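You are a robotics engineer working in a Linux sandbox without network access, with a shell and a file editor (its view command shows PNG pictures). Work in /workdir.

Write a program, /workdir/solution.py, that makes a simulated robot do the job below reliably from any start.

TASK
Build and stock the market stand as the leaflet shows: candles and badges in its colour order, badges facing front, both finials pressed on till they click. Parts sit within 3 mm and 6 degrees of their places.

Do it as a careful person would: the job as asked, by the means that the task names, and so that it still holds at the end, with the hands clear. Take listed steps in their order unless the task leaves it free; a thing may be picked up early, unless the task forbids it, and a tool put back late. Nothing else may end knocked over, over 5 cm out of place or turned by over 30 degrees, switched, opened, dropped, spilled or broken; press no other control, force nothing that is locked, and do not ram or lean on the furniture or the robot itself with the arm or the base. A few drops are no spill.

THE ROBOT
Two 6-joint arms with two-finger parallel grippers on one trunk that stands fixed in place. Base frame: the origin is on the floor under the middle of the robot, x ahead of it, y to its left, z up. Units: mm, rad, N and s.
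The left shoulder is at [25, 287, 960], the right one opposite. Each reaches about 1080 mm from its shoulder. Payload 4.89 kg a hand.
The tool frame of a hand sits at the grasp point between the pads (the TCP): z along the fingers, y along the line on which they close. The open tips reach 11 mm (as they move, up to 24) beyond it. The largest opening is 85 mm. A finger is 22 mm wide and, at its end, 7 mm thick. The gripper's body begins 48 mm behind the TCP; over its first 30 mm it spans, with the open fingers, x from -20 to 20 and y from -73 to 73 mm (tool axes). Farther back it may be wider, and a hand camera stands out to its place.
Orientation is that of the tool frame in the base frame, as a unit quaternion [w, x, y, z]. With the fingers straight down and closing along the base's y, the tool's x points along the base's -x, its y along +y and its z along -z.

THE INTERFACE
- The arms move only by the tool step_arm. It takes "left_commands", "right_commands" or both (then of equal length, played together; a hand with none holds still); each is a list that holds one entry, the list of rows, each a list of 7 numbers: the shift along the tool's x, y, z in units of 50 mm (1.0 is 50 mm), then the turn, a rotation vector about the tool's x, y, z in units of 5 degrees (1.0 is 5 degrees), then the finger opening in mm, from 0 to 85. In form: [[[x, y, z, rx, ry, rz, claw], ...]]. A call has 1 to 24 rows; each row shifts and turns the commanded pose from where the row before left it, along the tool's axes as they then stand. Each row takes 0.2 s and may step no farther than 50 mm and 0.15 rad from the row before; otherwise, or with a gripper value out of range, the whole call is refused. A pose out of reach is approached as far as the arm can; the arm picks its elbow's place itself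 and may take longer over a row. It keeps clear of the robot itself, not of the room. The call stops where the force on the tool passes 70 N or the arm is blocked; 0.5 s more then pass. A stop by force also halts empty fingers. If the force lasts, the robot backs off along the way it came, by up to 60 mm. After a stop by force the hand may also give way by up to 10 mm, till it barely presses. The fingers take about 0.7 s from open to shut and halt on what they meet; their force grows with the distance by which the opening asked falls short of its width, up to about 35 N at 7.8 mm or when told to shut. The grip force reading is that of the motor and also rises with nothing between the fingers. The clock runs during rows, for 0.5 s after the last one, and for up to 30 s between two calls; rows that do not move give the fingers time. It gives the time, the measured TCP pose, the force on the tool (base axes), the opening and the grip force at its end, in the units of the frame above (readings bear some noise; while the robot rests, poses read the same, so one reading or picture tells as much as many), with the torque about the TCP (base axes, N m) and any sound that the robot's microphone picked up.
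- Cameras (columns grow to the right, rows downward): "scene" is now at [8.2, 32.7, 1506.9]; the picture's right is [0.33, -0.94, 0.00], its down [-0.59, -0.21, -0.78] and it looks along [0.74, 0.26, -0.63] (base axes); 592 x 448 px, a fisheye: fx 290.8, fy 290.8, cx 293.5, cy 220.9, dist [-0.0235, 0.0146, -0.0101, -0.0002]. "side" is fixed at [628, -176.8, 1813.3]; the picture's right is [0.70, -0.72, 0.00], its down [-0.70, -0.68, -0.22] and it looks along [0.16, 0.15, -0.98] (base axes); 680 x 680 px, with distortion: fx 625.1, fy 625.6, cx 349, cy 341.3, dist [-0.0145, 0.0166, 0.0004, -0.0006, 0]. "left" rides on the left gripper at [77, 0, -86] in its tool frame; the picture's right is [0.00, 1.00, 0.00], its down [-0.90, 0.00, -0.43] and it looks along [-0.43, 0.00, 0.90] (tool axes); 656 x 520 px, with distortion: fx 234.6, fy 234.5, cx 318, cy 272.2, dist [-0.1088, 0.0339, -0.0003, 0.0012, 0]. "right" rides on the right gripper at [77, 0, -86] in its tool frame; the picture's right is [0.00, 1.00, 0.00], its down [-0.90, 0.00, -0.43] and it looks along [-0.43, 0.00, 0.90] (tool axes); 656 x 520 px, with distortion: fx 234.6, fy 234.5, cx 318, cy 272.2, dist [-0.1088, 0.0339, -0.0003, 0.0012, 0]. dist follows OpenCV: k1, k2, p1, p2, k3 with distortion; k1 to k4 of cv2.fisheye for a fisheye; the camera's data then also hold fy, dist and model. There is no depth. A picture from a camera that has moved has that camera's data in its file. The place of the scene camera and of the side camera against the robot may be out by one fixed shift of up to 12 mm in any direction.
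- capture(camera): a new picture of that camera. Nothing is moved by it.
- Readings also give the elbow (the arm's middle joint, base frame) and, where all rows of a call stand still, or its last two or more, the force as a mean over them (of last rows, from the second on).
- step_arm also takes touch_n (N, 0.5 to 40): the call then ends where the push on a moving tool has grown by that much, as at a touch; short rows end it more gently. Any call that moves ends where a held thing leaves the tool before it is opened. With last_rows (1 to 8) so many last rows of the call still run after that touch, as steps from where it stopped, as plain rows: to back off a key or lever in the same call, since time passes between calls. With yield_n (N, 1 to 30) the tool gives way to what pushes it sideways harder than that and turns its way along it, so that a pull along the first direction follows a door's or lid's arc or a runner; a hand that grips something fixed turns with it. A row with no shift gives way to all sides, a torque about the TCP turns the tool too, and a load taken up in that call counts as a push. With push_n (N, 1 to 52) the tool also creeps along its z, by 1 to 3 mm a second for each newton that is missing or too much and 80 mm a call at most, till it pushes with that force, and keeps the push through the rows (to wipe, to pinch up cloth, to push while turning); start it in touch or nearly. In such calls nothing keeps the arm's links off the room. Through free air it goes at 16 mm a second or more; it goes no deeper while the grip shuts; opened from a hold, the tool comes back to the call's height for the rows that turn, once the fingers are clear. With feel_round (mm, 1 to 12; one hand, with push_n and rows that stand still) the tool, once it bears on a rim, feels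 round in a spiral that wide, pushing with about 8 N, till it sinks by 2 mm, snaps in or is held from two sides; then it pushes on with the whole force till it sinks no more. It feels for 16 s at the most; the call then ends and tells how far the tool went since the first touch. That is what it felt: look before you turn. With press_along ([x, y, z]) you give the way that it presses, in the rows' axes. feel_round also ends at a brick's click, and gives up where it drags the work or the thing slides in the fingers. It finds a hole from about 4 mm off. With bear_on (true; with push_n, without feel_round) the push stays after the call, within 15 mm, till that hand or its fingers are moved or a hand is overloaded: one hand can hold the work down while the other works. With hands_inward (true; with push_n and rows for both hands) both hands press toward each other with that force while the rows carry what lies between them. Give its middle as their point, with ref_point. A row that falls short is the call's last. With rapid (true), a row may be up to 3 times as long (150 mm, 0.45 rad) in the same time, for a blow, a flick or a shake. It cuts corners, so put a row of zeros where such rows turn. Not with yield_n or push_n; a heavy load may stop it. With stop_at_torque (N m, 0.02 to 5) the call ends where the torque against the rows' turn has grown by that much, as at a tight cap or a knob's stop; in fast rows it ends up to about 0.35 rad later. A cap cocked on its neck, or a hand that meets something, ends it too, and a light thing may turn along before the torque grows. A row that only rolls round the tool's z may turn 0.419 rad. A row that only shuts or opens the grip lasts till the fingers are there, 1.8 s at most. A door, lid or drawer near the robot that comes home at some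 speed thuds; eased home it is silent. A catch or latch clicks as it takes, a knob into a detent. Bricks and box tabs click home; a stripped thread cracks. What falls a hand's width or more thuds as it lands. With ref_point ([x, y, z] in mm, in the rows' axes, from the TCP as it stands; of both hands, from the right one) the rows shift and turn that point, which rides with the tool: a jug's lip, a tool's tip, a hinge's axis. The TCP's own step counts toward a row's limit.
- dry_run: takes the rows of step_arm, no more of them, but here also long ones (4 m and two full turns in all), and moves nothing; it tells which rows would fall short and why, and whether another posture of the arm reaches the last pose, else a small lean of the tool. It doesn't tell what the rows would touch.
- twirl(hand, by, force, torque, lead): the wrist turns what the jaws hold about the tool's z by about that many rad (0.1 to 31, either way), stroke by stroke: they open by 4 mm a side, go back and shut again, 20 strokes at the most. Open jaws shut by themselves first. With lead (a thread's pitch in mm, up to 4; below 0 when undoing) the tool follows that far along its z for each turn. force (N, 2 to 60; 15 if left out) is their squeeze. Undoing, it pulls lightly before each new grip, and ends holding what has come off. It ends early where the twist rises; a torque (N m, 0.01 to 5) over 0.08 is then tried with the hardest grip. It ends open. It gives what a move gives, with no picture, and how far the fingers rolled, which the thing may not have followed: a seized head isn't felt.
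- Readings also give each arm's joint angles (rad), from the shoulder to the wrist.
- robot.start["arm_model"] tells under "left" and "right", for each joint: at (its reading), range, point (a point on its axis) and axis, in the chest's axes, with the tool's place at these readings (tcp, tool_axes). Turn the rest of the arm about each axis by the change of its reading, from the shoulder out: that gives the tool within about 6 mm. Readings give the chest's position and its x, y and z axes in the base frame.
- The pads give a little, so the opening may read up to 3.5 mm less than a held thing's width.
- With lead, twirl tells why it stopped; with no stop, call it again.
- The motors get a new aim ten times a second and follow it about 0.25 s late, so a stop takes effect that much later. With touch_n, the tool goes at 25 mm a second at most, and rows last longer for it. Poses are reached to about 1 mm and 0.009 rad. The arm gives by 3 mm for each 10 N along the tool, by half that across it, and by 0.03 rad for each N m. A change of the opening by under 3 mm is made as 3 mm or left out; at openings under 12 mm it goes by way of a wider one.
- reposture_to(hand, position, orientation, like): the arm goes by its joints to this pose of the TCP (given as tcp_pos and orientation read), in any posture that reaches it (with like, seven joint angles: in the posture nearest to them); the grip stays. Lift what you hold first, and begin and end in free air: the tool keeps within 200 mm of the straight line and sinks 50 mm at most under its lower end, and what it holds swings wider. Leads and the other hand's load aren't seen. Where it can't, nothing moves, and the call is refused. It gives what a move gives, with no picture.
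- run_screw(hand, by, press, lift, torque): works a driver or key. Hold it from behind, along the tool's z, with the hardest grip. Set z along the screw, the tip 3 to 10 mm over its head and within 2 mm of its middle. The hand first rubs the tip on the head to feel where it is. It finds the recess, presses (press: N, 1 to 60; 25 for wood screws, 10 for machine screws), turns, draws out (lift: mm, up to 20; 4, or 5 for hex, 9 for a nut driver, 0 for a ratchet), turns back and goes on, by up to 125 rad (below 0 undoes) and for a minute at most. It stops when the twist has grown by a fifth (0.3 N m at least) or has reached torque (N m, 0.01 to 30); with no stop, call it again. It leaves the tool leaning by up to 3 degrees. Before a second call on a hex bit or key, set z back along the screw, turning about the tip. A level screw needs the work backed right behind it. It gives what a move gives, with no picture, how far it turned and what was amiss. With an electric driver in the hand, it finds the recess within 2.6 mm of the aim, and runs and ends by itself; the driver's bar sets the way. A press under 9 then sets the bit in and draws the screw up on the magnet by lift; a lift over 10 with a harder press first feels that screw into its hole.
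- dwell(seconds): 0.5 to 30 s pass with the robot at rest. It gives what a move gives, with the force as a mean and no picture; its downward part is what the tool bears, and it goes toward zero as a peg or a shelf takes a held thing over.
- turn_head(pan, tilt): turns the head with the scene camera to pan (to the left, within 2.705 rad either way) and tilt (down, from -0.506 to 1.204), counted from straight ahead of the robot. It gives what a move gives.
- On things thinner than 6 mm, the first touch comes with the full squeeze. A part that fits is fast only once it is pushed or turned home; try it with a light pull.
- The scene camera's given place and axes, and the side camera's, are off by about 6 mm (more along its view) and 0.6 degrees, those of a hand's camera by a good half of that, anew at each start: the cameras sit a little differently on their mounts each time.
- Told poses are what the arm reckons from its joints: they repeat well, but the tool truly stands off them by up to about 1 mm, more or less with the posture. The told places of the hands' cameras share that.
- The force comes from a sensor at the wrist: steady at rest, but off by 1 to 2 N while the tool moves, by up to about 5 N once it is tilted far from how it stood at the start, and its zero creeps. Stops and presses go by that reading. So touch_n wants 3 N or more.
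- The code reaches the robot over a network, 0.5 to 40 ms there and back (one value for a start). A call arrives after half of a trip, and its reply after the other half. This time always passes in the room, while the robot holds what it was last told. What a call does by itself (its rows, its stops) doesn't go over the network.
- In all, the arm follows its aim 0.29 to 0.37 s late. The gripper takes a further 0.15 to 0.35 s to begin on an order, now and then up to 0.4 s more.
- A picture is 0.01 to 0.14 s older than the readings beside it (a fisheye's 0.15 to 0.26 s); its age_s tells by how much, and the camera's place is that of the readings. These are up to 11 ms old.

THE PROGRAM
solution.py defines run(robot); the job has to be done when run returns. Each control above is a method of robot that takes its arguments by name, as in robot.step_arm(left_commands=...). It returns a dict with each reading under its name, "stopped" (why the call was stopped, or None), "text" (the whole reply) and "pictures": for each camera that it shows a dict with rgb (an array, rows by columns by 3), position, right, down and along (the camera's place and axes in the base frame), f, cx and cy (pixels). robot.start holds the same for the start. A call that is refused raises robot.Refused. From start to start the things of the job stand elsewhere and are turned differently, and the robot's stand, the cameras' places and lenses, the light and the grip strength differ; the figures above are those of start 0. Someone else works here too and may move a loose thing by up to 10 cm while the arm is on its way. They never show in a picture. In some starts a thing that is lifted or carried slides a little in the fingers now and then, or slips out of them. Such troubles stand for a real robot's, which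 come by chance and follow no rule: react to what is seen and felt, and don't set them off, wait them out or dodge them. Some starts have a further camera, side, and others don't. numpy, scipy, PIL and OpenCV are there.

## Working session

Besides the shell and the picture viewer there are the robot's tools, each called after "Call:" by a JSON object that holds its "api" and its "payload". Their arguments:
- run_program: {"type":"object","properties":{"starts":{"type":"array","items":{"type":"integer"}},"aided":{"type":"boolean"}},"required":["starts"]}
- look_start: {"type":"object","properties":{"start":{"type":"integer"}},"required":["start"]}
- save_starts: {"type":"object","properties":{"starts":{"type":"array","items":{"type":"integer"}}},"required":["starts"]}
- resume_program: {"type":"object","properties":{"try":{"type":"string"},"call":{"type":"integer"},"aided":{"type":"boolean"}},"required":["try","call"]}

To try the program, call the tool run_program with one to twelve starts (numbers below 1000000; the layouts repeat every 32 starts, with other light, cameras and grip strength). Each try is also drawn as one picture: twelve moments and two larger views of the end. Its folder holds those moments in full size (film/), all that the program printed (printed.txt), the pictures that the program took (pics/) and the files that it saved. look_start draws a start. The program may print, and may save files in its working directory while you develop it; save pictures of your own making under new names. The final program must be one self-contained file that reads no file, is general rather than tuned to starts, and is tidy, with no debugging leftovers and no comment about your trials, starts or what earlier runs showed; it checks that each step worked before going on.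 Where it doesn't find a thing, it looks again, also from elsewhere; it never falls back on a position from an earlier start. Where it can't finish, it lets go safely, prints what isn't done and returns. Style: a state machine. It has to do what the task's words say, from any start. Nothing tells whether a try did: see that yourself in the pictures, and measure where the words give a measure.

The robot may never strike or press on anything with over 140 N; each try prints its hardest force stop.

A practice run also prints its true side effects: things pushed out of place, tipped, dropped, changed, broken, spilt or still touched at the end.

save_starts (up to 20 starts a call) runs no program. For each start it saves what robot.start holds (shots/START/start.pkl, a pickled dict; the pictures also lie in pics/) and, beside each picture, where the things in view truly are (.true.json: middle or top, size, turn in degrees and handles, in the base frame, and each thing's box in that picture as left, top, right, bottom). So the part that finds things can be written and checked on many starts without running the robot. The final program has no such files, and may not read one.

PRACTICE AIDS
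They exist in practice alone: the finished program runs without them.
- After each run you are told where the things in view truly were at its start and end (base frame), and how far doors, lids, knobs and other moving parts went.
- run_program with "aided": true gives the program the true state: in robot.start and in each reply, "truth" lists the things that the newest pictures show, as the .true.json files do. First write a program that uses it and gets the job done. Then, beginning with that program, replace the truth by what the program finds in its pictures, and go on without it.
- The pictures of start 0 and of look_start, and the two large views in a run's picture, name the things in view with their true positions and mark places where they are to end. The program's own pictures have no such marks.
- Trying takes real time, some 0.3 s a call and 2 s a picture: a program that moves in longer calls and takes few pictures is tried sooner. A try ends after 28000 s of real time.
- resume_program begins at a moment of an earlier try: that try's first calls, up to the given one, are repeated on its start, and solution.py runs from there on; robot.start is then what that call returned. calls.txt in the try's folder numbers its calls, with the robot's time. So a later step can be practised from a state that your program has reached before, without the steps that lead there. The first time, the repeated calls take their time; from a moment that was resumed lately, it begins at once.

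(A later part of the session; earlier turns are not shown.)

```bash
cd /workdir && cat src/f_plan.py
```

```text
# ---------------------------------------------------------------------------
# Planning: clearance, grips and routes
# ---------------------------------------------------------------------------

FAR = 30.0                      # wider gaps count as this wide
TILTS = (-20, -10, 0, 8, 16, 24, 32, 40, 48)
PAD_WIDTH = 22.0
FIRST_LIFT = 18.0               # frees a part from its place in the tray or on the rack
SAG = 30.0                      # how far a part may slide down in the fingers unseen
SHELF_FRONT = np.array([0, -54, 61.0])      # the lower shelf's front edge, with its play and the arm's give taken up
STANDOFF = shift(y=-22, z=45)               # from there to where the fingers wait, in the base's axes


def box_set(solids):
    """Middles, axes and half sizes, in the base frame, of all the boxes of some solids."""
    return (np.vstack([carry(T, boxes[:, :3]) for T, boxes in solids]),
            np.vstack([np.broadcast_to(T[:3, :3].T, (len(boxes), 3, 3)) for T, boxes in solids]),
            np.vstack([boxes[:, 3:] for _, boxes in solids]))


def obstacles_of(things, but=None, table=True):
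    return box_set([TABLE] * table + [thing.solid() for thing in things if thing is not but])


def gaps(solids, obstacles):
    """For each box of the obstacles, the gap to the nearest box of the solids; below 0 where they overlap."""
    (middle_a, axes_a, half_a), (middle_b, axes_b, half_b) = box_set(solids), obstacles
    apart = middle_b[None] - middle_a[:, None]
    outside = np.maximum(np.abs(np.einsum("jkl,ijl->ijk", axes_b, apart)) - half_b, 0)
    i, j = np.nonzero(np.linalg.norm(outside, axis=2) - np.linalg.norm(half_a, axis=1)[:, None] < FAR)
    crossed = np.cross(axes_a[i][:, :, None], axes_b[j][:, None]).reshape(-1, 9, 3)
    ways = unit(np.concatenate([axes_a[i], axes_b[j], crossed + 1e-6 * EZ], 1))
    room = (np.abs(ways @ apart[i, j, :, None]) - np.abs(ways @ axes_a[i].transpose(0, 2, 1)) @ half_a[i, :, None]
            - np.abs(ways @ axes_b[j].transpose(0, 2, 1)) @ half_b[j, :, None])
    result = np.full(len(middle_b), FAR)
    np.minimum.at(result, j, room.max((1, 2), initial=-np.inf))
    return result


class Grip:
    """The tool's pose in a part's axes, the width between the pads, and what speaks against it."""

    def __init__(self, T, width, cost, slack, grounded=False):
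        self.pose, self.width, self.opening, self.cost = T, width, width + slack, cost
        self.grounded = grounded        # the finger tips have to scrape what the part lies on

    def squared(self, held):
        """A part's pose in the tool once the pads have squared and centred it."""
        swing = pose(axes=spin(np.cross(held[:3, :3] @ self.pose[:3, 1], EY)))
        square = pose(PAD_MIDDLE) @ swing @ pose(-PAD_MIDDLE) @ held
        return shift(y=-(square @ self.pose)[1, 3]) @ square


class Handling:
    """How a kind of part is held and seated.

    A hold is a pose in the part's axes, at the lowest height of the finger tips, with the height
    over it where the pads should bear, and a cost. The part looks the same after each of its
    turns. It may land on ledges at some heights over its seat; the first is the rim, on which
    it rests squarely when shifted by beside. The hand is clear of it once it has risen by clear.
    """

    def __init__(self, kind, holds, width, turns, ledges, beside, clear, slacks=(9,), tilts=TILTS):
        self.kind, self.ledges, self.beside, self.clear = kind, ledges, beside, clear
        self.turns = np.array([turn(EZ, 360.0 * i / turns) for i in range(turns)])
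        self.grips, body = [], box_set([(np.eye(4), SHAPES[kind].boxes)])
        for (hold, bearing, cost), tilt, flip in itertools.product(holds, tilts, (0, 180) if turns == 1 else (0,)):
            T = hold @ turn(EZ, flip) @ self.over_hold(width, bearing, tilt)
            cost += ((tilt - 8) / (24 if tilt > 8 else 18)) ** 2
            if gaps([(T, HAND_BODY)], body).min() > 3:
                self.grips += [Grip(T, width, cost + 2 * (slacks[0] - slack), slack) for slack in slacks]

    @staticmethod
    def over_hold(width, bearing, tilt):
        """The tool's pose over a hold, with the pads' lowest corner level with it and their middle over it."""
        t, tip = np.radians(max(abs(tilt), 0.01)), finger_reach(width)
        behind = bearing * np.tan(t)
        ahead = min(bearing / np.tan(t), PAD_WIDTH / np.cos(t) - behind)
        along = (behind - ahead) / 2 - tip * np.sin(t) + PAD_WIDTH / 2 * np.cos(t)
        return tool_pose((np.sign(tilt) * along, 0, tip * np.cos(t) + PAD_WIDTH / 2 * np.sin(t)), 0, tilt)

    def grips_at(self, T):
        """The grips on a part at the pose T: the usual ones where it stands upright, else pinches from above."""
        if lean_of(T) < 6:
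            return self.grips
        grips, up, body = [], T[2, :3], box_set([(np.eye(4), SHAPES[self.kind].boxes)])
        for point, axis, width, bearings, cost in PINCHES[self.kind]:
            if abs(up @ axis) > 0.7:
                continue
            over = unit(up - (up @ axis) * axis)
            hold = pose(point, np.c_[np.cross(axis, over), axis, over])
            for bearing, tilt, flip in itertools.product(bearings, range(-72, 49, 8), (0, 180)):
                tool = hold @ shift(z=-bearing) @ turn(EZ, flip) @ self.over_hold(width, bearing, tilt)
                grounded = bearing < 1          # then only the pads' corners get a hold, so the tool has to tilt
                awkward = cost + 5 / (bearing + 1) + (tilt / 60) ** 2 + (grounded and abs(tilt) < 12)
                fits = gaps([(tool, np.vstack([finger_boxes(width + 2), HAND_BODY]))], body).min() > 0.3
                if fits and (tilt or not grounded):
                    grips.append(Grip(tool, width, awkward, 10.0, grounded))
        return grips

    def strains(self, hand, T, grip):
        """The tool's poses for a grip on each turn of a part at T, and their strain there and on the way up."""
        tools = T @ self.turns @ grip
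        return tools, np.maximum(hand.strain(tools), hand.strain(shift(z=self.clear) @ tools))


def holds_along(floor, bearing):
    return [(shift(x, 0, floor), bearing, (x / 45) ** 2) for x in (0, -25, 25, -50, 50, -75, 75)]


HANDLING = {handling.kind: handling for handling in (
    Handling("base", [(shift(x, 0, 14.5) @ turn(EZ, 90), 2.5, 0) for x in (-140, 140)], 20, 1, (), None, 25,
             slacks=(3,), tilts=(0,)),
    Handling("side", [(shift(10, 0, 42), 15, 0), (shift(30, 0, 56), 15, 0.8), (shift(-24, 0, 22), 15, 1.2)],
             9, 1, (12,), (0, 5.5), 66),
    Handling("candle shelf", holds_along(1.5, 6), 54, 2, (16,), (5, 0), 35),
    Handling("badge shelf", holds_along(1.5, 6), 54, 2, (16,), (5, 0), 35),
    Handling("badge", [(shift(0, -2, 21), 9, 0)], 6, 1, (9,), (0, 3.5), 45, slacks=(9, 5.5)),
    Handling("candle", [(shift(z=55), 12, 0)], 22, 24, (48,), (0, 4.5), 60),
    Handling("post", [(shift(z=60), 13, 0), (shift(z=68), 9, 0.5)], 14, 24, (11,), (0, 4.5), 72),
    Handling("sign", holds_along(14, 11), 16, 2, (46, 37), (0, 4.5), 58),
    Handling("finial", [(shift(z=2.5), 5.5, 0)], 20, 24, (9,), None, 30),
)}


# Where a fallen part can be pinched: point, closing line, width, heights of the point over the finger tips, cost.
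PINCHES = {
    "side": [((10, 0, 57), EY, 9, (15,), 0), ((30, 0, 71), EY, 9, (15, 8), 0), ((-30, 0, 42), EY, 9, (15,), 0.5),
             ((30, 0, 70), EX, 60, (3, 8), 0), ((30, 0, 93), EX, 26, (3, 6), 1), ((-30, 0, 57), EX, 26, (3, 6), 2)],
    "candle shelf": [((x, 0, 6), EY, 54, (4.5, 2.5), abs(x) / 45) for x in (0, -40, 40)],
    "badge shelf": [((x, 0, 6), EY, 54, (4.5, 2.5), abs(x) / 45) for x in (0, -40, 40)],
    "badge": [((0, -2, 30), EY, 6, (8,), 0), ((0, 0, 28), EZ, 56, (3.5, 0.1), 4)]
             + [((0, 0, z), EX, 36, (3.5, 0.1), 2 + abs(z - 30) / 8) for z in (30, 20, 40)],
    "candle": [((0, 0, z), EY, 22, (9, 5), 0) for z in (68, 62)],
    "post": [((0, 0, z), EY, 14, (5.5, 3.5), 0) for z in (72, 55)] + [((0, 0, 100), EY, 8, (10, 4), 2)],
    "sign": [((x, 0, 22), EY, 16, (10, 5), abs(x) / 45) for x in (0, -40, 40)]
            + [((x, 0, 18), EZ, 36, (6.5,), abs(x) / 45) for x in (0, -40, 40)],
    "finial": [((0, 0, 8), EY, 20, (7, 4), 0), ((0, 0, 9.75), EZ, 19.5, (6, 3), 1)],
}


def crowding(hand, tool, opening, obstacles):
    """A cost for what stands near the hand at a pose; endless where it would touch."""
    gap = gaps(hand.solids(tool, opening), obstacles)
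    return ((np.maximum(8 - gap, 0) / 5) ** 2).sum() if gap.min() > 0.5 else np.inf


def roomiest(hand, tools, costs, opening, obstacles):
    """The cost and the index of the best of some tool poses, with their crowding counted in."""
    best = (np.inf, 0)
    for i in np.argsort(costs):
        if costs[i] >= best[0]:
            break
        best = min(best, (costs[i] + crowding(hand, tools[i], opening, obstacles), i))
    return best


def free_slant(hand, tool, opening, load, clear, obstacles):
    """The slant of a free way for the hand down to a pose, and up from there with the load; None if there is none."""
    for slant in (0, 20, -20, 40, -40):
        over = way_out(tool, slant) * clear
        moves = [pose(share * over + z * EZ) for share in (0, 0.5) for z in (0, FIRST_LIFT)][1:]
        moves += [pose(over + z * EZ) for z in range(0, 181, 20)]
        if (gaps([solid for move in moves for solid in hand.solids(move @ tool, opening)], obstacles).min() > 0.5
                and gaps([(move @ load[0], load[1]) for move in moves], obstacles).min() > -1):
            return slant
    return None


class Plan:
    """Which hand takes a part with which grip and slant, and with which of its turns it is taken and seated."""

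    def __init__(self, cost, part, hand, grip, slant=0, pick_turn=np.eye(4), seat_turn=np.eye(4)):
        self.cost, self.part, self.hand, self.grip, self.slant = cost, part, hand, grip, slant
        self.pick_turn, self.seat_turn, self.clear = pick_turn, seat_turn, HANDLING[part.kind].clear


def plan_move(part, start, seat, hands, things):
    """The best plan that brings a part from the pose start to the pose seat, or None."""
    handling, options, best = HANDLING[part.kind], [], None
    grips = handling.grips_at(start)
    poses = np.array([grip.pose for grip in grips]).reshape(-1, 1, 4, 4)
    for hand in hands:
        ends = [handling.strains(hand, T, poses) for T in (start, seat)]
        least = np.array([grip.cost for grip in grips]) + sum(strains.min(1) for _, strains in ends)
        options += [(least[i], hand, grips[i], [(tools[i], strains[i]) for tools, strains in ends])
                    for i in np.nonzero(np.isfinite(least))[0]]
    obstacles = obstacles_of(things, but=part)
    for least, hand, grip, ends in sorted(options, key=lambda option: option[0]):
        if least >= (best.cost if best else np.inf):
            break
        cost_a, a = roomiest(hand, *ends[0], grip.opening, obstacles)
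        cost_b, b = roomiest(hand, *ends[1], grip.opening, obstacles) if cost_a < np.inf else (np.inf, 0)
        if grip.cost + cost_a + cost_b >= (best.cost if best else np.inf):
            continue
        load = start, part.shape.boxes
        slant = 0 if part.parent else free_slant(hand, ends[0][0][a], grip.opening, load, handling.clear, obstacles)
        if slant is not None:
            best = Plan(grip.cost + cost_a + cost_b, part, hand, grip, slant, handling.turns[a], handling.turns[b])
    return best


def resting_poses(part, stances, near, things, room_at):
    """Poses for laying a part on the free table in one of the stances, the nearest places first."""
    spots = level_grid((660, 900), (-460, 461), 40.0, TABLE_Z).reshape(-1, 3)
    obstacles, taken = obstacles_of(things, but=part, table=False), []
    for spot in spots[np.argsort(np.linalg.norm(spots - near, axis=1))]:
        if room_at(spot) < 40 or any(np.linalg.norm(spot - other) < 100 for other in taken):
            continue
        for stance in stances:
            corners = carry(stance, part.shape.corners)
            T = pose(spot - (*carry(stance, part.shape.middle)[:2], corners[:, 2].min())) @ stance
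            if room_at(carry(T, part.shape.corners)).min() > 15 and gaps([(T, part.shape.boxes)], obstacles).min() > 25:
                taken.append(spot)
                yield T


def plan_turn_over(part, seats, hands, things, room_at):
    """A plan and a goal for laying a fallen part down afresh, so that it can be taken to one of the seats."""
    flat, rolled = (turn(EX, -90), turn(EX, 90)), (turn(EY, 90),)
    lying = {"side": flat, "badge": flat, "post": rolled, "candle": rolled, "finial": rolled}.get(part.kind, ())
    lying += () if part.kind in ("side", "badge", "post") else (np.eye(4),)
    stances = [turn(EZ, yaw) @ stance for yaw in range(0, 360, 30) for stance in lying]
    options = []
    for goal in itertools.islice(resting_poses(part, stances, (720, 0, TABLE_Z), things, room_at), 120):
        plan = plan_move(part, part.world(), shift(z=3) @ goal, hands, things)     # the finger tips may land first
        onward = [plan_move(part, goal, seat, hands, things) for seat in seats] if plan else []
        if any(onward):
            options.append((plan.cost + 2 * min(each.cost for each in onward if each), plan, goal))
        if len(options) == 8:
            break
    return min(options, key=lambda option: option[0], default=(0, None, None))[1:]


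def fingers_at(point, yaw, tilt):
    """The tool's pose with the middle of the shut fingers' tips at a point."""
    return tool_pose(point, yaw, tilt) @ shift(z=-finger_reach(0))


def plan_press(part, hands, things):
    """The hand and the pose with which the shut fingers rest on top of a part."""
    boxes, obstacles = part.shape.boxes, obstacles_of(things, but=part)
    top = carry(part.world(), max(boxes[:, :3] + boxes[:, 3:] * EZ, key=lambda point: point[2]))
    yaws, tilts = np.array(list(itertools.product(range(-180, 180, 15), range(0, 40, 5)))).T
    tools = np.array([fingers_at(top, yaw, tilt) for yaw, tilt in zip(yaws, tilts)])
    options = {hand: roomiest(hand, tools, hand.strain(shift(z=12) @ tools) + (tilts / 6) ** 2, 0, obstacles)
               for hand in hands}
    hand = min(options, key=options.get)
    if options[hand][0] == np.inf:
        raise Trouble("no hand reaches the top of the part")
    return hand, tools[options[hand][1]]


def plan_push(base, hands, things):
    """The hand and the pose, in the base's axes, with which the shut fingers hold the lower shelf back; or None."""
    tips, pushes, costs = [(x, y, finger_reach(0)) for x in (-11, 11) for y in (-7, 7)], [], []
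    for yaw, tilt in itertools.product(range(-45, 46, 15), (0, 10, 20)):
        T = tool_pose((0, 0, 0), 90 + yaw, tilt)
        pushes.append(pose(SHELF_FRONT - max(carry(T, tips), key=lambda corner: corner[1])) @ T)
        costs.append((yaw / 30) ** 2 + ((tilt - 10) / 20) ** 2)
    tools, waits = base.pose @ pushes, base.pose @ STANDOFF @ pushes
    obstacles = obstacles_of([thing for thing in things if thing.kind != "candle shelf"])
    options = {hand: roomiest(hand, tools, costs + np.maximum(hand.strain(tools), hand.strain(waits)), 0, obstacles)
               for hand in hands}
    hand = min(options, key=options.get)
    return (hand, pushes[options[hand][1]]) if options[hand][0] < np.inf else None


def ways_clear(part, hands, obstacles, area):
    """For each level way along which a part is free to go, its best shift and some shorter ones: cost and shift."""
    (T, boxes), (middles, axes, halves), handling = part.solid(), obstacles, HANDLING[part.kind]
    rising = middles[:, 2] + (np.abs(axes[..., 2]) * halves).sum(1) > floor_of(part) + 4
    grips = handling.grips_at(T)[::3]
    tools = T @ np.array([grip.pose for grip in grips]).reshape(-1, 4, 4)
    for way in compass(16):
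        rooms, options = [], []
        for drag in np.arange(0, 73, 6.0)[:, None] * way:
            rooms.append(gaps([(pose(drag) @ T, boxes)], obstacles)[rising])
            on_table = all(low + 50 < at < high - 50 for at, (low, high) in zip(part.middle() + drag, area))
            if (rooms[-1] < np.minimum(rooms[0], 0) - 2).any() or (len(rooms) > 1 and not on_table):
                break
            if len(rooms) > 2:
                stretch = min(hand.posture(tool_pose(part.middle() + drag))[0] for hand in hands)
                cost = ((FAR - rooms[-1]) ** 2).sum() / 200 + max(stretch - MAX_STRETCH, 0) / 8
                options.append((cost + np.linalg.norm(drag) / 40, drag))
        best = min(range(len(options)), key=lambda i: options[i][0], default=0)
        for cost, drag in options[best::-5]:
            picks = [grip.cost + strain + crowding(hand, tool, grip.opening, obstacles) for hand in hands
                     for grip, tool, strain in zip(grips, pose(drag) @ tools, hand.strain(pose(drag) @ tools))
                     if strain < np.inf]
            yield cost + min(picks + [30]), drag


def strokes(part, drag, hand):
    """Ways for the shut fingers to shift a part along drag: cost, first and last pose, and whether they roll it.

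    They push its middle or an end, and may come more upright as they go, like a rake; or they roll it by its top.
    """
    body, middle, size = box_set([part.solid()]), part.middle(), np.ptp(part.shape.corners, axis=0)
    heading, to_end = np.degrees(np.arctan2(drag[1], drag[0])), 0.35 * size.max() * part.world()[:2, size.argmax()]
    heights, sweep = [floor_of(part) + 2.8] + [middle[2] + 1] * bool(part.shape.rounds), pose(drag + 5 * unit(drag))
    for end, height, yaw, tilt in itertools.product((0, -1, 1), heights, range(0, 360, 45), range(-48, 49, 12)):
        first, raised = [shift(z=PAD_WIDTH / 2 * np.sin(np.radians(abs(lean))))
                         @ fingers_at((*middle[:2] + end * to_end, height), heading + yaw, lean)
                         for lean in (tilt, tilt / 2)]
        if hand.strain(first) == np.inf:
            continue
        while gaps([(pose(2 * unit(drag)) @ first, finger_boxes(0))], body).min() < 0.5:
            first, raised = pose(-2 * unit(drag)) @ first, pose(-2 * unit(drag)) @ raised
        cost = (tilt / 30) ** 2 + yaw % 90 / 15 + (height > middle[2]) + 4 * abs(end)
        yield cost, first, sweep @ first, False
        yield cost + 1, first, sweep @ raised, False
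    for yaw in (0, 180) if part.shape.rounds else ():
        first = pose(-7 * unit(drag)) @ fingers_at((*middle[:2], top_of([part])), heading + yaw, 0)
        yield 9, first, pose(36 * unit(drag)) @ first, True


def plan_nudge(part, hands, things, area, whim):
    """The hand and the stroke that get a part to a better place, or None.

    The larger the whim, the more the choice of the way is left to chance.
    """
    obstacles, chance = obstacles_of(things, but=part), np.random.default_rng(whim)
    ways = [(cost + 3 * whim * chance.random(), drag) for cost, drag in ways_clear(part, hands, obstacles, area)]
    for _, drag in sorted(ways, key=lambda option: option[0]):
        best, least = None, np.inf
        for hand in hands:
            for cost, first, last, rolls in strokes(part, drag, hand):
                cost += hand.strain(np.array([shift(z=25) @ first, first, last])).max()
                if cost < least and crowding(hand, first, 0, obstacles) < np.inf:
                    path = [shift(z=25) @ first, first] + hand.line(first, last, 25)
                    cost += max(crowding(hand, tool, 0, obstacles) for tool in path)
                    if cost < least:
                        best, least = (hand, first, last, rolls), cost
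        if best:
            return best
    return None


def effort(bases, demands, hands, things):
    """For each of some poses of the base, what it costs to bring the demanded parts to their places on it."""
    total = np.zeros(len(bases))
    for part, place in demands:
        handling, least = HANDLING[part.kind], np.full(len(bases), 8.0)
        obstacles = obstacles_of(things, but=part)
        for hand, grip in itertools.product(hands, handling.grips):
            pick = roomiest(hand, *handling.strains(hand, part.world(), grip.pose), grip.opening, obstacles)[0]
            if np.isfinite(pick):
                seat = handling.strains(hand, (bases @ place)[:, None], grip.pose)[1].min(1)
                least = np.minimum(least, grip.cost + pick + seat)
        total += least + least ** 2 / 3
    return total


def slide_path(A, B):
    """Poses of a thing that slides on the table from A to B."""
    change = (yaw_of(B) - yaw_of(A) + 180) % 360 - 180
    steps = np.linspace(0, 1, 2 + int(distance(A, B) / 10 + abs(change) / 3))
    return np.array([pose(s * (B[:3, 3] - A[:3, 3])) @ A @ turn(EZ, s * change) for s in steps])


def wrench_on(path, end):
    """How hard the table's friction twists the grip at x = end along a slide, as a share of the most it can."""
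    spread = 140.0              # of the friction round the middle of the base
    x, y, _, _, _, yaw = np.array([twist_between(A, B) for A, B in zip(path, path[1:])]).T
    twist = np.abs(spread ** 2 * yaw - end * y) / np.sqrt(x ** 2 + y ** 2 + (spread * yaw) ** 2 + 1e-9)
    return twist.max() / np.hypot(spread, end)


def plan_slide(base, demands, hands, things, room_at):
    """A plan and a goal for drawing the base to where the work is easiest; None where it is best left."""
    here, handling = base.world(), HANDLING["base"]
    rim = np.c_[base.shape.rows[:, :3], np.ones(len(base.shape.rows))][::3]

    def room(poses):
        return room_at((poses @ rim.T).transpose(0, 2, 1)).min(1)

    moves = np.array(list(itertools.product(range(-240, 41, 20), range(-140, 141, 20), range(-120, 121, 10))), float)
    goals = np.array([shift(x, y) @ here @ turn(EZ, yaw) for x, y, yaw in moves])
    moves, goals = moves[room(goals) > 6], goals[room(goals) > 6]
    efforts = effort(np.r_[[here], goals], demands, hands, things)
    best, least = None, efforts[0]
    costs = (efforts[1:] + np.maximum(24 - room(goals), 0) / 12
             + 4.0 + np.hypot(*moves[:, :2].T) / 120 + np.abs(moves[:, 2]) / 50)
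    obstacles = obstacles_of([thing for thing in things if base not in thing.lineage()])
    for i in np.argsort(costs):
        if costs[i] >= least:
            break
        path = slide_path(here, goals[i])
        squeeze = (np.maximum(4 - room(path).min(), 0) / 8) ** 2
        wrench = {end: 5 * wrench_on(path, 140 * end) ** 4 for end in (-1, 1)}
        for hand, grip in itertools.product(hands, handling.grips):
            cost = grip.cost + costs[i] + squeeze + wrench[np.sign(grip.pose[0, 3])]
            cost += handling.strains(hand, path[:, None], grip.pose)[1].max()
            if cost < least:
                cost += max(crowding(hand, T @ grip.pose, grip.opening, obstacles) for T in path[::2])
                if cost < least:
                    best, least = (Plan(cost, base, hand, grip), goals[i]), cost
    return best


def is_clear(hand, T, obstacles):
    """Whether the hand and its load keep well clear of the obstacles with the tool at T."""
    load = [(shift(z=-sag) @ T @ hand.load.pose, hand.load.shape.boxes) for sag in (0, SAG - 17) if hand.load]
    return gaps(hand.solids(T, max(hand.opening, hand.claw)) + load, obstacles).min() > 16


def route(hand, goal, things):
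    """Poses up, across and down to the goal, as low as keeps the hand and its load well clear.

    A hand that leans far is raised towards upright while it turns, as the wrist could not follow otherwise.
    """
    obstacles = obstacles_of(things, but=hand.load)
    for z in np.arange(max(hand.tool[2, 3], goal[2, 3]), 1200, 15):
        stops = [hand.within_reach(at_height(T, z)) for T in (hand.tool, goal)]
        if any(lean_of(T @ DOWN) > 50 and hand.strain(T) == np.inf for T in hand.line(*stops)[1:-1]):
            stops[1:1] = [hand.within_reach(tool_pose(T[:3, 3], *tool_angles(T) * (1, 0.5, 0.5))) for T in stops]
        if all(is_clear(hand, T, obstacles) for A, B in zip(stops, stops[1:]) for T in [B, A] + hand.line(A, B, 15)):
            return stops + [goal]
    raise Trouble("there is no free way for the hand")


def is_at(part, T):
    turned = min(angle(T @ other, part.world()) for other in HANDLING[part.kind].turns)
    return distance(T, part.world()) < 3 and turned < 9


def floor_of(part):
    return carry(part.world(), part.shape.corners)[:, 2].min()


def rest(part, things):
    """Take a loose part to rest on the table, or on a thing under it, where it very nearly does so."""
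    part.pose = levelled(part, part.pose)
    middle, floor = part.middle(), floor_of(part)
    under = [thing for thing in things if thing is not part
             and hidden(middle, np.array([(*middle[:2], floor - 3)]), [thing.solid()], 0, 0)[0]]
    lift = min((z - floor for z in [TABLE_Z] + [top_of([thing]) for thing in under]), key=abs)
    if abs(lift) < 3 and np.abs(part.pose[2, :3]).max() > 0.9999:
        part.pose = shift(z=lift) @ part.pose


def top_of(things):
    return max(carry(thing.world(), thing.shape.corners)[:, 2].max() for thing in things)


def likeliest_spot(misses):
    """Where to try a part next, as an offset from where its seat seems to be, after it missed at these.

    The camera is less sure along its line of sight, which is x, than across it.
    """
    spots = level_grid((-4, 4.1), (-4, 4.1), 0.25, 0.0)[..., :2]
    far = (spots ** 2 * (0.65, 1.3)).sum(-1)
    belief = np.exp(-far / 1.3) + 0.08 * np.exp(-far / 6.0)
    for miss in misses:
        belief *= 1 - 0.9 * np.exp(-(((spots - miss) ** 2).sum(-1) / 0.5) ** 2)
    return spots.reshape(-1, 2)[cv2.GaussianBlur(belief, (0, 0), 2.0).argmax()]
```

```bash
cd /workdir && cat src/e_arm.py; cat dev/lg.sh; cat dev/calls.py; cat dev/pic.py; ls runs | tail -30
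```

```text
# ---------------------------------------------------------------------------
# The arms
# ---------------------------------------------------------------------------

DOWN = turn(EY, 180)            # the tool with its fingers down and its camera on the robot's side
ARM_LENGTH = 817.0              # upper arm and forearm
WRIST_LINK, TOOL_LENGTH = 100.0, 242.0
MAX_STRETCH = ARM_LENGTH - 9.0
MAX_ROLL, MAX_LEAN = 168.0, 70.0
STIFFNESS = 3.3                 # N for each mm that the arm gives
PAD_MIDDLE = np.array([0, 0, 12.0])
WRIST_BOX = np.array([[0, 0, 0, 55, 55, 55]], float)


class Trouble(Exception):
    """A step did not work out."""


def tool_pose(position, yaw=0.0, tilt=0.0, cant=0.0):
    """Tilt swings the fingers away from the camera's side; cant swings them along the closing line."""
    return pose(position) @ turn(EZ, yaw) @ turn((cant, -tilt, 0), 1) @ DOWN


def tool_angles(T):
    upright = T @ DOWN
    swing = unit(np.cross(EZ, upright[:3, 2])) * lean_of(upright)
    yaw = yaw_of(turn(swing, -1) @ upright)
    cant, pitch, _ = carry(turn(EZ, -yaw), swing)
    return np.array([yaw, -pitch, cant])


def way_out(T, slant):
    """The way along which the open fingers leave a part at the tool pose T: so many degrees off the steepest."""
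    up = EZ - T[2, 1] * T[:3, 1]
    return carry(turn(T[:3, 1], slant), unit(up) if np.linalg.norm(up) > 0.7 else -T[:3, 2])


class Hand:
    """One arm with its gripper and camera."""

    def __init__(self, robot, name):
        self.robot, self.name = robot, name
        self.sign = 1.0 if name == "left" else -1.0
        start, model = robot.start, robot.start["arm_model"][name]
        points = np.array(model["point"], float)
        self.shoulder = points[0] + start["chest position"]
        self.offset = float((points[5] - points[0]) @ np.array(model["axis"][1]))
        u, _, vt = np.linalg.svd(np.array(model["tool_axes"], float).T)
        self.told_mount = inverse(pose(start[name + "_tcp_pos"], u @ vt)) @ camera_pose(start["pictures"][name])
        self.mount, self.cast, self.gain = self.told_mount.copy(), None, np.ones(3, np.float32)
        self.claw, self.load, self.skew, self.sounds = 85.0, None, np.eye(4), ""
        self.note(start)
        self.free_force = self.force        # the last reading with nothing touched

    def note(self, reply):
        w, x, y, z = reply[self.name + "_orientation"]
        self.tool = pose(reply[self.name + "_tcp_pos"], Rotation.from_quat([x, y, z, w]).as_matrix()) @ self.skew
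        self.force, self.torque = [np.array(reply[self.name + key], float) for key in ("_force", "_torque")]
        self.opening = float(reply[self.name + "_opening"])
        self.stopped = reply.get("stopped")
        self.sounds += reply.get("heard") or ""

    def posture(self, T):
        """Stretch of the arm, roll of the last joint, and the places of the wrist's joints, for tool poses."""
        x, z = T[..., :3, 0], T[..., :3, 2]
        wrist = T[..., :3, 3] - TOOL_LENGTH * z
        dx, dy = wrist[..., 0] - self.shoulder[0], wrist[..., 1] - self.shoulder[1]
        heading = np.arctan2(dy, dx) - np.arcsin(np.clip(self.offset / np.hypot(dx, dy), -1, 1))
        across = np.stack([-np.sin(heading), np.cos(heading), 0 * heading], -1)
        link = unit(np.cross(z, across))
        knuckle = wrist - WRIST_LINK * link
        forearm_end = knuckle - self.offset * across
        roll = np.degrees(np.arctan2((np.cross(link, x) * z).sum(-1), -(link * x).sum(-1)))
        return np.linalg.norm(forearm_end - self.shoulder, axis=-1), roll, (knuckle, forearm_end)

    def strain(self, T):
        """How awkward tool poses are for the arm; endless where it cannot reach them."""
        stretch, roll, (knuckle, forearm_end) = self.posture(T)
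        lean = np.degrees(np.arccos(np.clip(-T[..., 2, 2], -1, 1)))
        sideways = np.abs((unit(knuckle - forearm_end) * T[..., :3, 2]).sum(-1))
        cost = (np.maximum(stretch - 750, 0) / 45) ** 2 + (np.maximum(np.abs(roll) - 135, 0) / 25) ** 2
        cost = cost + (roll / 250) ** 2 + (np.maximum(lean - 48, 0) / 12) ** 2
        fits = (stretch <= MAX_STRETCH) & (np.abs(roll) <= MAX_ROLL) & (lean <= MAX_LEAN) & (sideways < 0.88)
        return np.where(fits, cost, np.inf)

    def within_reach(self, T):
        """The pose, drawn level toward the shoulder as far as is needed to reach it."""
        for _ in range(8):
            excess = self.posture(T)[0] - MAX_STRETCH
            if excess <= 0:
                break
            T = pose(unit((self.shoulder - T[:3, 3]) * (1, 1, 0)) * (excess + 1.0)) @ T
        return T

    def solids(self, T, opening):
        wrist = [(pose(point), WRIST_BOX) for point in self.posture(T)[2]]
        return [(T, np.vstack([finger_boxes(opening), HAND_BODY]))] + wrist

    def line(self, A, B, step=45.0):
        """Poses from A to B, turning the way round that the last joint allows."""
        first, last = tool_angles(A), tool_angles(B)
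        wanted = self.posture(B)[1] - self.posture(A)[1]
        change = last - first
        change[0] -= 360 * np.round((change[0] - wanted) / 360)
        count = int(max(1, np.ceil(distance(A, B) / step), np.ceil(np.abs(change).sum() / 8.0)))
        poses = [tool_pose(A[:3, 3] + s * (B[:3, 3] - A[:3, 3]), *(first + s * change))
                 for s in np.arange(1, count + 1) / count]
        return [self.within_reach(T) for T in poses[:-1]] + [B]

    def follow(self, poses, **options):
        """Go through the poses; False where the move was stopped."""
        rows, last = [], self.tool
        for T in poses:
            twist = twist_between(last, T)
            count = int(max(1, np.ceil(np.linalg.norm(twist[:3]) / 49), np.ceil(np.linalg.norm(twist[3:]) / 0.145)))
            for i in range(count):
                along = spin(twist[3:] * i / count).T @ twist[:3]
                rows.append([*along / count / 50, *np.degrees(twist[3:]) / count / 5])
            last = T
        for chunk in np.array_split(np.array(rows), -(-len(rows) // 24)):
            self.send(chunk, **options)
            if self.stopped:
                return False
        return True

    def send(self, rows, **options):
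        commands = [[[float(v) for v in row] + [float(self.claw)] for row in rows]]
        self.note(self.robot.step_arm(**{self.name + "_commands": commands}, **options))
        if self.load and (self.opening < 1.0 or "left the tool" in (self.stopped or "")):
            self.let_go()
            raise Trouble("the part slipped out of the fingers")

    def go(self, T, step=45.0, **options):
        return self.follow(self.line(self.tool, T, step), **options)

    def glide(self, offset, step=45.0, **options):
        """Shift the tool without turning it."""
        count = int(np.ceil(max(np.linalg.norm(offset), 0.1) / step))
        return self.follow([pose(np.array(offset) * (i + 1) / count) @ self.tool for i in range(count)], **options)

    def rise(self, height, step=45.0, **options):
        return self.glide((self.within_reach(shift(z=height) @ self.tool) - self.tool)[:3, 3], step, **options)

    def press(self, force, **options):
        """Push straight down."""
        self.send(np.zeros((3, 6)), push_n=force, press_along=[float(v) for v in -self.tool[2, :3]], **options)

    def bears(self):
        """Whether something under the hand has stopped it or holds it up."""
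        return bool(self.stopped) or self.force[2] > self.free_force[2] + 2.2

    def grip(self, opening):
        self.claw = opening
        self.send(np.zeros((1, 6)))

    def take(self, thing, held):
        """From now on the thing rides with the tool, at the pose held, and slides about the pads if at all."""
        closing = np.abs(held[1, :3])
        thing.lay(held, np.r_[1.5 - 1.1 * closing, 0.4 + 1.6 * closing])
        self.load, thing.holder, thing.home = thing, self, held
        thing.pivot = carry(inverse(held), PAD_MIDDLE)

    def let_go(self):
        self.load.lay(self.load.world())
        self.load = None

    def look(self):
        return View(self, self.robot.capture(camera=self.name)["pictures"][self.name], self.opening)

    def trust(self, view):
        """Take the tool to be where a fitted view, just taken, has it."""
        self.skew = inverse(view.told_tool) @ view.tool
        self.tool = view.tool


#!/bin/bash
# lg.sh RUN FROM TO : compact log by call number
awk -v a=${2:-0} -v b=${3:-99999} '/^\[/{n=substr($1,2)+0} !/^\. /{ if(n>=a&&n<=b) print}' /workdir/runs/$1/log.txt | sed 's/ p[0-9]*\]/]/; s/  */ /g; s/\[ /[/g; s/ \]/]/g; s/-0\. /0 /g; s/\. / /g; s/\.\]/]/g; s/-0\]/0]/g; s/; the commanded pose.*//' | cut -c1-190
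# calls.py RUN FROM TO
exec(open('/workdir/dev/lib.py').read()); exec(open('/workdir/dev/tail.py').read())
rec=load_record(sys.argv[1])
for i in range(int(sys.argv[2]),min(int(sys.argv[3])+1,len(rec))):
    r=rec[i]
    if r['call']=='capture': print(i,'capture'); continue
    h='left' if 'left_commands' in r['args'] else 'right'
    rows=r['args'].get(h+'_commands',[[]])[0]
    print(i,f"{r['t']:.1f}",h[0],len(rows),{k:v for k,v in r['args'].items() if k in('touch_n','push_n','yield_n')},r[h+'_tcp_pos'],'F',r[h+'_force'],'T',r[h+'_torque'],r[h+'_opening'],r[h+'_grip_force'],extra(r['text'])[:60],'STOP' if r['stopped'] else '')
# pic.py RUN:CALL ... : raw pictures in a grid
import sys,pickle,glob,cv2,numpy as np
def rec(name):
    out=[]
    for path in sorted(glob.glob(f'/workdir/runs/{name}/record*.pkl')):
        with open(path,'rb') as f:
            try:
                while True: out.append(pickle.load(f))
            except EOFError: pass
    return out
ims=[];C={}
for a in sys.argv[1:]:
    r,c=a.split(':'); R=C.setdefault(r,None) or rec(r); C[r]=R; c=int(c)
    while not R[c].get('pictures') or R[c].get('call')!='capture': c-=1
    p=list(R[c]['pictures'].values())[0]; im=cv2.imdecode(np.frombuffer(p['rgb'],np.uint8),1)[:,:,::-1].copy()
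    cv2.putText(im,f'{r}:{c}',(5,18),0,.6,(0,0,255),2); ims.append(im)
n=2 if len(ims)<=4 else 3
while len(ims)%n: ims.append(ims[0]*0)
cv2.imwrite('/workdir/v/a.png',np.vstack([np.hstack(ims[i:i+n]) for i in range(0,len(ims),n)]))
027_start214
027_start215
027_start216
027_start217
027_start218
027_start219
027_start224
028_start217
029_start213
030_start225
030_start226
030_start227
030_start228
030_start229
030_start230
030_start231
030_start244
030_start245
030_start246
030_start247
030_start248
036_start1022
036_start1027
036_start1030
036_start1037
036_start1043
036_start1058
036_start1083
036_start1089
036_start248
```

```bash
cd /workdir && bash dev/lg.sh 036_start1058 1370 1500; python dev/calls.py 036_start1058 1385 1450 | cut -c1-170
```

```text
[1377 1806s] grasp 14.0 [0.4 0.1 -0.1] [0 0.2 -0.4]
[1381 1813s] sight part [0.6 0.3 -0.4 0.4 0.2 0] (54, 60) root [0.5 -0.4 -0.1] 0.85
[1383 1815s] sight part [-0.6 -0.3 0.5 -0.4 -0.2 0] (52, 57) root [-0.4 0.1 0] 0.86
[1385 1820s] sink 8 [0.7 4.4 12] TOUCH [0.3 0.6 1.7]
[1386 1820s] sight part [-0.5 -0.3 1 -0.2 0.4 0] (54, 57) root [0.1 -0.2 0] 0.89
[1386 1820s] gauge [0.3 -0.3 -1.1 -0.3 0 0] off [0.7 4.2 11 -0.6 0 0.1] (54, 59)
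[1392 1828s] sink 9 [0.6 0 -0.3] [-0.9 0.4 6.7]
[1398 1835s] verify [0.3 -0.2 0.1 0 -0.1 0] (123, 125) 1.0
[1398 1835s] == amber post right [0 16 0] 0.2 base
[1407 1848s] grasp 14.0 [0.1 0 0.2] [0.4 -0.6 -0.1]
[1411 1855s] sight part [0.4 -0.7 -0.1 -0.3 0.1 0] (54, 59) root [0.3 0.3 -0.1] 0.81
[1413 1858s] sight part [0 0 0 0 -0.1 0] (55, 60) root [0 -0.1 -0.1] 0.87
[1415 1863s] sink 8 [-0.5 4.4 12] TOUCH [0.2 -0.2 1.3]
[1416 1863s] sight part [-0.3 -0.1 0.7 -0.1 0.7 0] (48, 49) root [-0.2 0.2 0.1] 0.87
[1416 1863s] gauge [0.6 -0.1 -1 -0.1 -0.2 0] off [0.2 4.1 11 -0.3 0 0.1] (47, 49)
[1419 1867s] sink 9 [0 0 10.7] [-0.5 0.1 7.5]
[1422 1870s] sink 9 [-1.3 0.2 10.8] [-0.5 -0.2 7]
[1426 1878s] sink 9 [1.2 0 -0.5] [-0.1 -0.1 5.6]
[1432 1884s] verify [0.4 -0.2 -0.3 0.1 -0.1 0] (104, 117) 0.98
[1432 1884s] == cream sign left [0 8 0] 1.4 base
[1443 1902s] grasp 16.0 [0.1 -0.1 0.4] [0.2 0.6 0.5]
[1447 1910s] sight part [0.1 0 -0.6 0 -0.5 -0.1] (61, 62) root [-0.2 0.3 0] 0.83
[1449 1916s] sink 8 [-0.2 3.7 39.7] [-0.8 0 6.2]
[1450 1916s] sight part [1.5 0.3 -0.3 0 -1.6 -0.2] (53, 62) root [0.7 -0.4 0] 0.91
[1456 1924s] sink 9 [0.8 0.5 34.4] [-0.1 0 4.4]
[1460 1931s] sink 9 [0.2 -0.8 1.6] TOUCH [-0.8 0.6 1.9]
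[1464 1935s] verify [-0.1 0.6 -0.3 4.9 0 0.4] (86, 92) 1.0
[1464 1935s] == red finial right [0 8 0] 1.4 base
[1476 1954s] grasp 19.2 [-0.2 0 0.3] [0.1 0.5 0.1]
[1480 1960s] sight part [-0.3 -0.4 0.5 0 -0.5 0] (23, 23) root [0.5 -0.1 0] 0.75
[1482 1964s] sight part [-0.1 0.1 0.2 0 0.3 0] (23, 23) root [0.1 0.2 0.1] 0.73
[1489 1974s] > heard: thud
[1492 1976s] verify [-0.1 -0.6 0.8 -3.7 0.4 0] (0, 38) 0.0
[1492 1976s] TROUBLE verify the part did not stay in its seat
[1500 1989s] again base [724.3 0.7 740] 67.2 [-0.7 0.2 0 0 0 0.1] 3 0.98
1385 1820.2 r 18 {'touch_n': 8} [653.2, -77.0, 931.8] F [0.1, -0.1, 1.2] T [0.02, -0.11, 0.06] 14.0 35.1  STOP
1386 capture
1387 1822.0 r 1 {} [653.3, -76.9, 934.7] F [-0.4, 0.0, -0.1] T [-0.01, -0.09, 0.04] 14.0 35.6  
1388 1822.9 r 1 {} [654.5, -82.5, 934.7] F [-0.3, 0.2, -0.6] T [-0.03, -0.07, 0.02] 14.0 36.2  
1389 1823.8 r 1 {} [653.6, -81.2, 934.7] F [-0.1, -0.2, -0.2] T [0.04, -0.05, 0.06] 14.0 35.6  
1390 1824.7 r 1 {} [654.6, -81.3, 933.7] F [-0.5, -0.1, 0.0] T [0.02, -0.09, 0.04] 14.0 35.8  
1391 1826.2 r 4 {'touch_n': 9} [654.8, -81.4, 927.5] F [-0.1, 0.0, -0.1] T [0.01, -0.06, 0.05] 14.0 35.8  
1392 1828.4 r 8 {'touch_n': 9} [654.5, -81.5, 920.5] F [-1.1, -0.3, 6.2] T [-0.01, -0.01, 0.04] 14.0 35.7  
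1393 1830.2 r 1 {} [654.5, -81.5, 920.5] F [-0.5, 0.1, 0.4] T [-0.01, -0.08, 0.02] 23.6 0.0  
1394 1832.0 r 6 {} [654.9, -81.3, 998.2] F [-0.5, 0.2, -0.8] T [0.01, -0.13, 0.04] 23.6 0.1  
1395 1833.0 r 1 {} [655.8, -81.6, 1013.8] F [-0.2, -0.4, -0.7] T [0.06, -0.08, 0.06] 23.6 0.0  
1396 1834.0 r 2 {} [672.7, -127.7, 1012.6] F [-0.1, 0.2, 0.0] T [-0.03, -0.04, 0.03] 23.6 0.0  
1397 1834.9 r 1 {} [674.2, -128.2, 998.5] F [-0.5, -0.1, -0.2] T [0.03, -0.11, 0.05] 23.6 0.0  
1398 capture
1399 1838.0 r 7 {} [952.6, -224.2, 997.8] F [-0.4, -0.4, -0.4] T [0.07, -0.09, 0.05] 23.6 0.0  
1400 1839.1 r 2 {} [953.4, -224.8, 920.4] F [-0.5, -0.6, 0.1] T [0.09, -0.1, 0.07] 23.6 0.0  
1401 capture
1402 1840.4 r 1 {} [952.9, -225.2, 903.7] F [-0.4, -0.1, 0.0] T [0.05, -0.09, 0.06] 23.6 0.1  
1403 1843.8 r 2 {'touch_n': 6} [953.0, -225.0, 839.5] F [-0.5, -0.4, 0.1] T [0.06, -0.1, 0.05] 23.6 0.1  
1404 capture
1405 1845.0 r 1 {'touch_n': 4} [952.8, -225.6, 835.2] F [-0.4, -0.3, 0.1] T [0.04, -0.08, 0.07] 23.6 0.1  
1406 1846.1 r 2 {'touch_n': 4} [952.1, -224.8, 832.8] F [-0.3, -0.3, 0.2] T [0.05, -0.07, 0.06] 23.6 0.1  
1407 1847.5 r 1 {} [952.1, -224.8, 832.8] F [-0.2, -0.3, 0.4] T [0.04, -0.06, 0.06] 14.0 36.3  
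1408 1849.5 r 6 {'touch_n': 4.5} [951.8, -224.7, 850.6] F [0.1, -0.1, -0.4] T [0.04, -0.03, 0.03] 14.0 35.4  
1409 1851.8 r 8 {} [951.6, -224.8, 1077.2] F [0.1, -0.4, -1.2] T [0.06, -0.06, 0.06] 14.0 35.6  
1410 1855.1 r 13 {} [734.6, 100.2, 1077.8] F [0.6, -0.1, -0.3] T [0.03, 0.03, 0.06] 14.0 35.8  
1411 capture
1412 1857.5 r 4 {} [733.9, 100.2, 960.7] F [0.7, 0.5, 0.4] T [-0.1, 0.07, 0.07] 14.0 35.6  
1413 capture
1414 1859.2 r 1 {'touch_n': 8} [730.2, 101.8, 960.5] F [0.3, 0.4, 0.1] T [-0.04, 0.01, 0.04] 14.0 35.5  
1415 1863.2 r 18 {'touch_n': 8} [729.5, 102.0, 931.7] F [0.5, 0.2, 1.4] T [-0.05, -0.02, 0.04] 14.0 35.9  STOP
1416 capture
1417 1864.8 r 1 {} [729.7, 102.2, 934.6] F [0.2, 0.6, -0.3] T [-0.07, 0.0, 0.05] 14.0 36.2  
1418 1865.7 r 1 {} [732.9, 99.8, 933.6] F [0.2, 0.5, 0.1] T [-0.08, -0.02, 0.03] 14.0 36.1  
1419 1867.2 r 4 {'touch_n': 9} [733.0, 99.9, 931.4] F [-0.2, 0.5, 7.6] T [-0.15, 0.07, 0.05] 14.0 35.8  
1420 1868.1 r 1 {} [732.6, 99.1, 931.7] F [0.4, 1.6, 2.8] T [-0.08, 0.02, 0.05] 14.0 36.3  
1421 1869.0 r 1 {} [732.6, 98.8, 933.5] F [0.2, 0.9, -0.2] T [-0.11, -0.01, 0.03] 14.0 35.7  
1422 1870.5 r 4 {'touch_n': 9} [732.3, 98.8, 931.5] F [-0.2, 0.2, 7.1] T [-0.07, 0.04, 0.05] 14.0 36.0  
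1423 1871.3 r 1 {} [733.6, 100.9, 931.7] F [-0.7, 0.3, 4.5] T [-0.14, 0.12, 0.03] 14.0 35.7  
1424 1873.2 r 1 {} [733.5, 100.7, 933.2] F [0.2, 0.5, -0.1] T [-0.08, -0.01, 0.03] 14.0 35.5  
1425 1875.6 r 4 {'touch_n': 9} [733.5, 100.6, 926.3] F [0.3, 0.6, 0.3] T [-0.08, 0.0, 0.04] 14.0 35.6  
1426 1877.7 r 7 {'touch_n': 9} [733.4, 100.8, 920.2] F [0.2, 0.3, 5.7] T [-0.04, 0.07, 0.07] 14.0 36.0  
1427 1879.4 r 1 {} [733.4, 100.8, 920.2] F [0.5, 0.7, 0.5] T [-0.1, 0.03, 0.05] 23.6 0.1  
1428 1881.2 r 6 {} [733.8, 100.6, 998.3] F [0.2, 0.2, -0.3] T [-0.02, -0.02, 0.02] 23.6 0.1  
1429 1882.2 r 1 {} [733.9, 100.7, 1013.4] F [-0.1, 0.5, -0.6] T [-0.03, -0.04, 0.03] 23.6 0.0  
1430 1883.3 r 2 {} [780.2, 81.3, 1013.4] F [-0.3, 0.4, -0.2] T [-0.04, -0.09, 0.01] 23.6 0.1  
1431 1884.2 r 1 {} [780.5, 81.1, 998.2] F [0.1, 0.6, 0.2] T [-0.09, -0.01, 0.05] 23.6 0.0  
1432 capture
1433 1886.2 r 2 {} [779.7, 81.1, 1049.6] F [-0.1, 0.6, -0.4] T [-0.06, -0.07, 0.01] 23.6 0.2  
1434 1889.7 r 14 {} [468.9, -459.3, 1050.3] F [-0.2, 0.2, 0.1] T [-0.02, -0.05, 0.0] 23.6 0.1  
1435 1893.3 l 10 {} [808.7, 209.8, 1045.8] F [0.4, 0.2, -0.5] T [-0.06, 0.07, 0.04] 24.8 0.1  
1436 1894.6 l 3 {} [807.7, 209.8, 920.4] F [0.1, 0.0, -0.3] T [-0.03, 0.02, 0.04] 24.8 0.1  
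1437 capture
1438 1896.1 l 3 {} [808.1, 208.9, 847.1] F [0.2, 0.3, -0.1] T [-0.06, 0.04, 0.04] 24.8 0.0  
1439 1898.9 l 2 {'touch_n': 6} [809.1, 209.0, 795.8] F [0.3, 0.1, -0.3] T [-0.04, 0.05, 0.04] 24.8 0.1  
1440 capture
1441 1899.9 l 1 {'touch_n': 4} [810.1, 209.7, 793.2] F [0.1, -0.4, -0.7] T [0.04, 0.02, 0.05] 24.8 0.1  
1442 1901.0 l 2 {'touch_n': 4} [809.0, 208.8, 789.2] F [0.0, -0.1, -0.1] T [-0.01, 0.03, 0.05] 24.8 0.0  
1443 1902.5 l 1 {} [809.0, 208.8, 789.2] F [0.1, -0.2, 0.3] T [0.0, 0.1, 0.06] 16.0 35.7  
1444 1905.3 l 6 {'touch_n': 4.5} [809.0, 208.6, 807.2] F [-0.1, -0.1, -1.7] T [-0.02, -0.04, 0.03] 16.0 35.8  
1445 1907.4 l 7 {} [808.9, 207.8, 1028.4] F [0.3, 0.1, -1.4] T [-0.03, 0.03, 0.03] 16.0 36.1  
1446 1910.1 l 10 {} [715.2, 55.9, 1029.0] F [0.5, 0.4, -1.0] T [-0.04, 0.08, 0.03] 16.0 36.0  
1447 capture
1448 1911.6 l 1 {'touch_n': 8} [710.4, 58.0, 1028.7] F [0.9, 0.0, -1.2] T [0.02, 0.13, 0.06] 16.0 36.0  
1449 1915.9 l 18 {'touch_n': 8} [710.9, 57.6, 993.5] F [0.1, 0.0, 5.0] T [0.24, -0.1, 0.03] 16.0 36.4  
1450 capture
```

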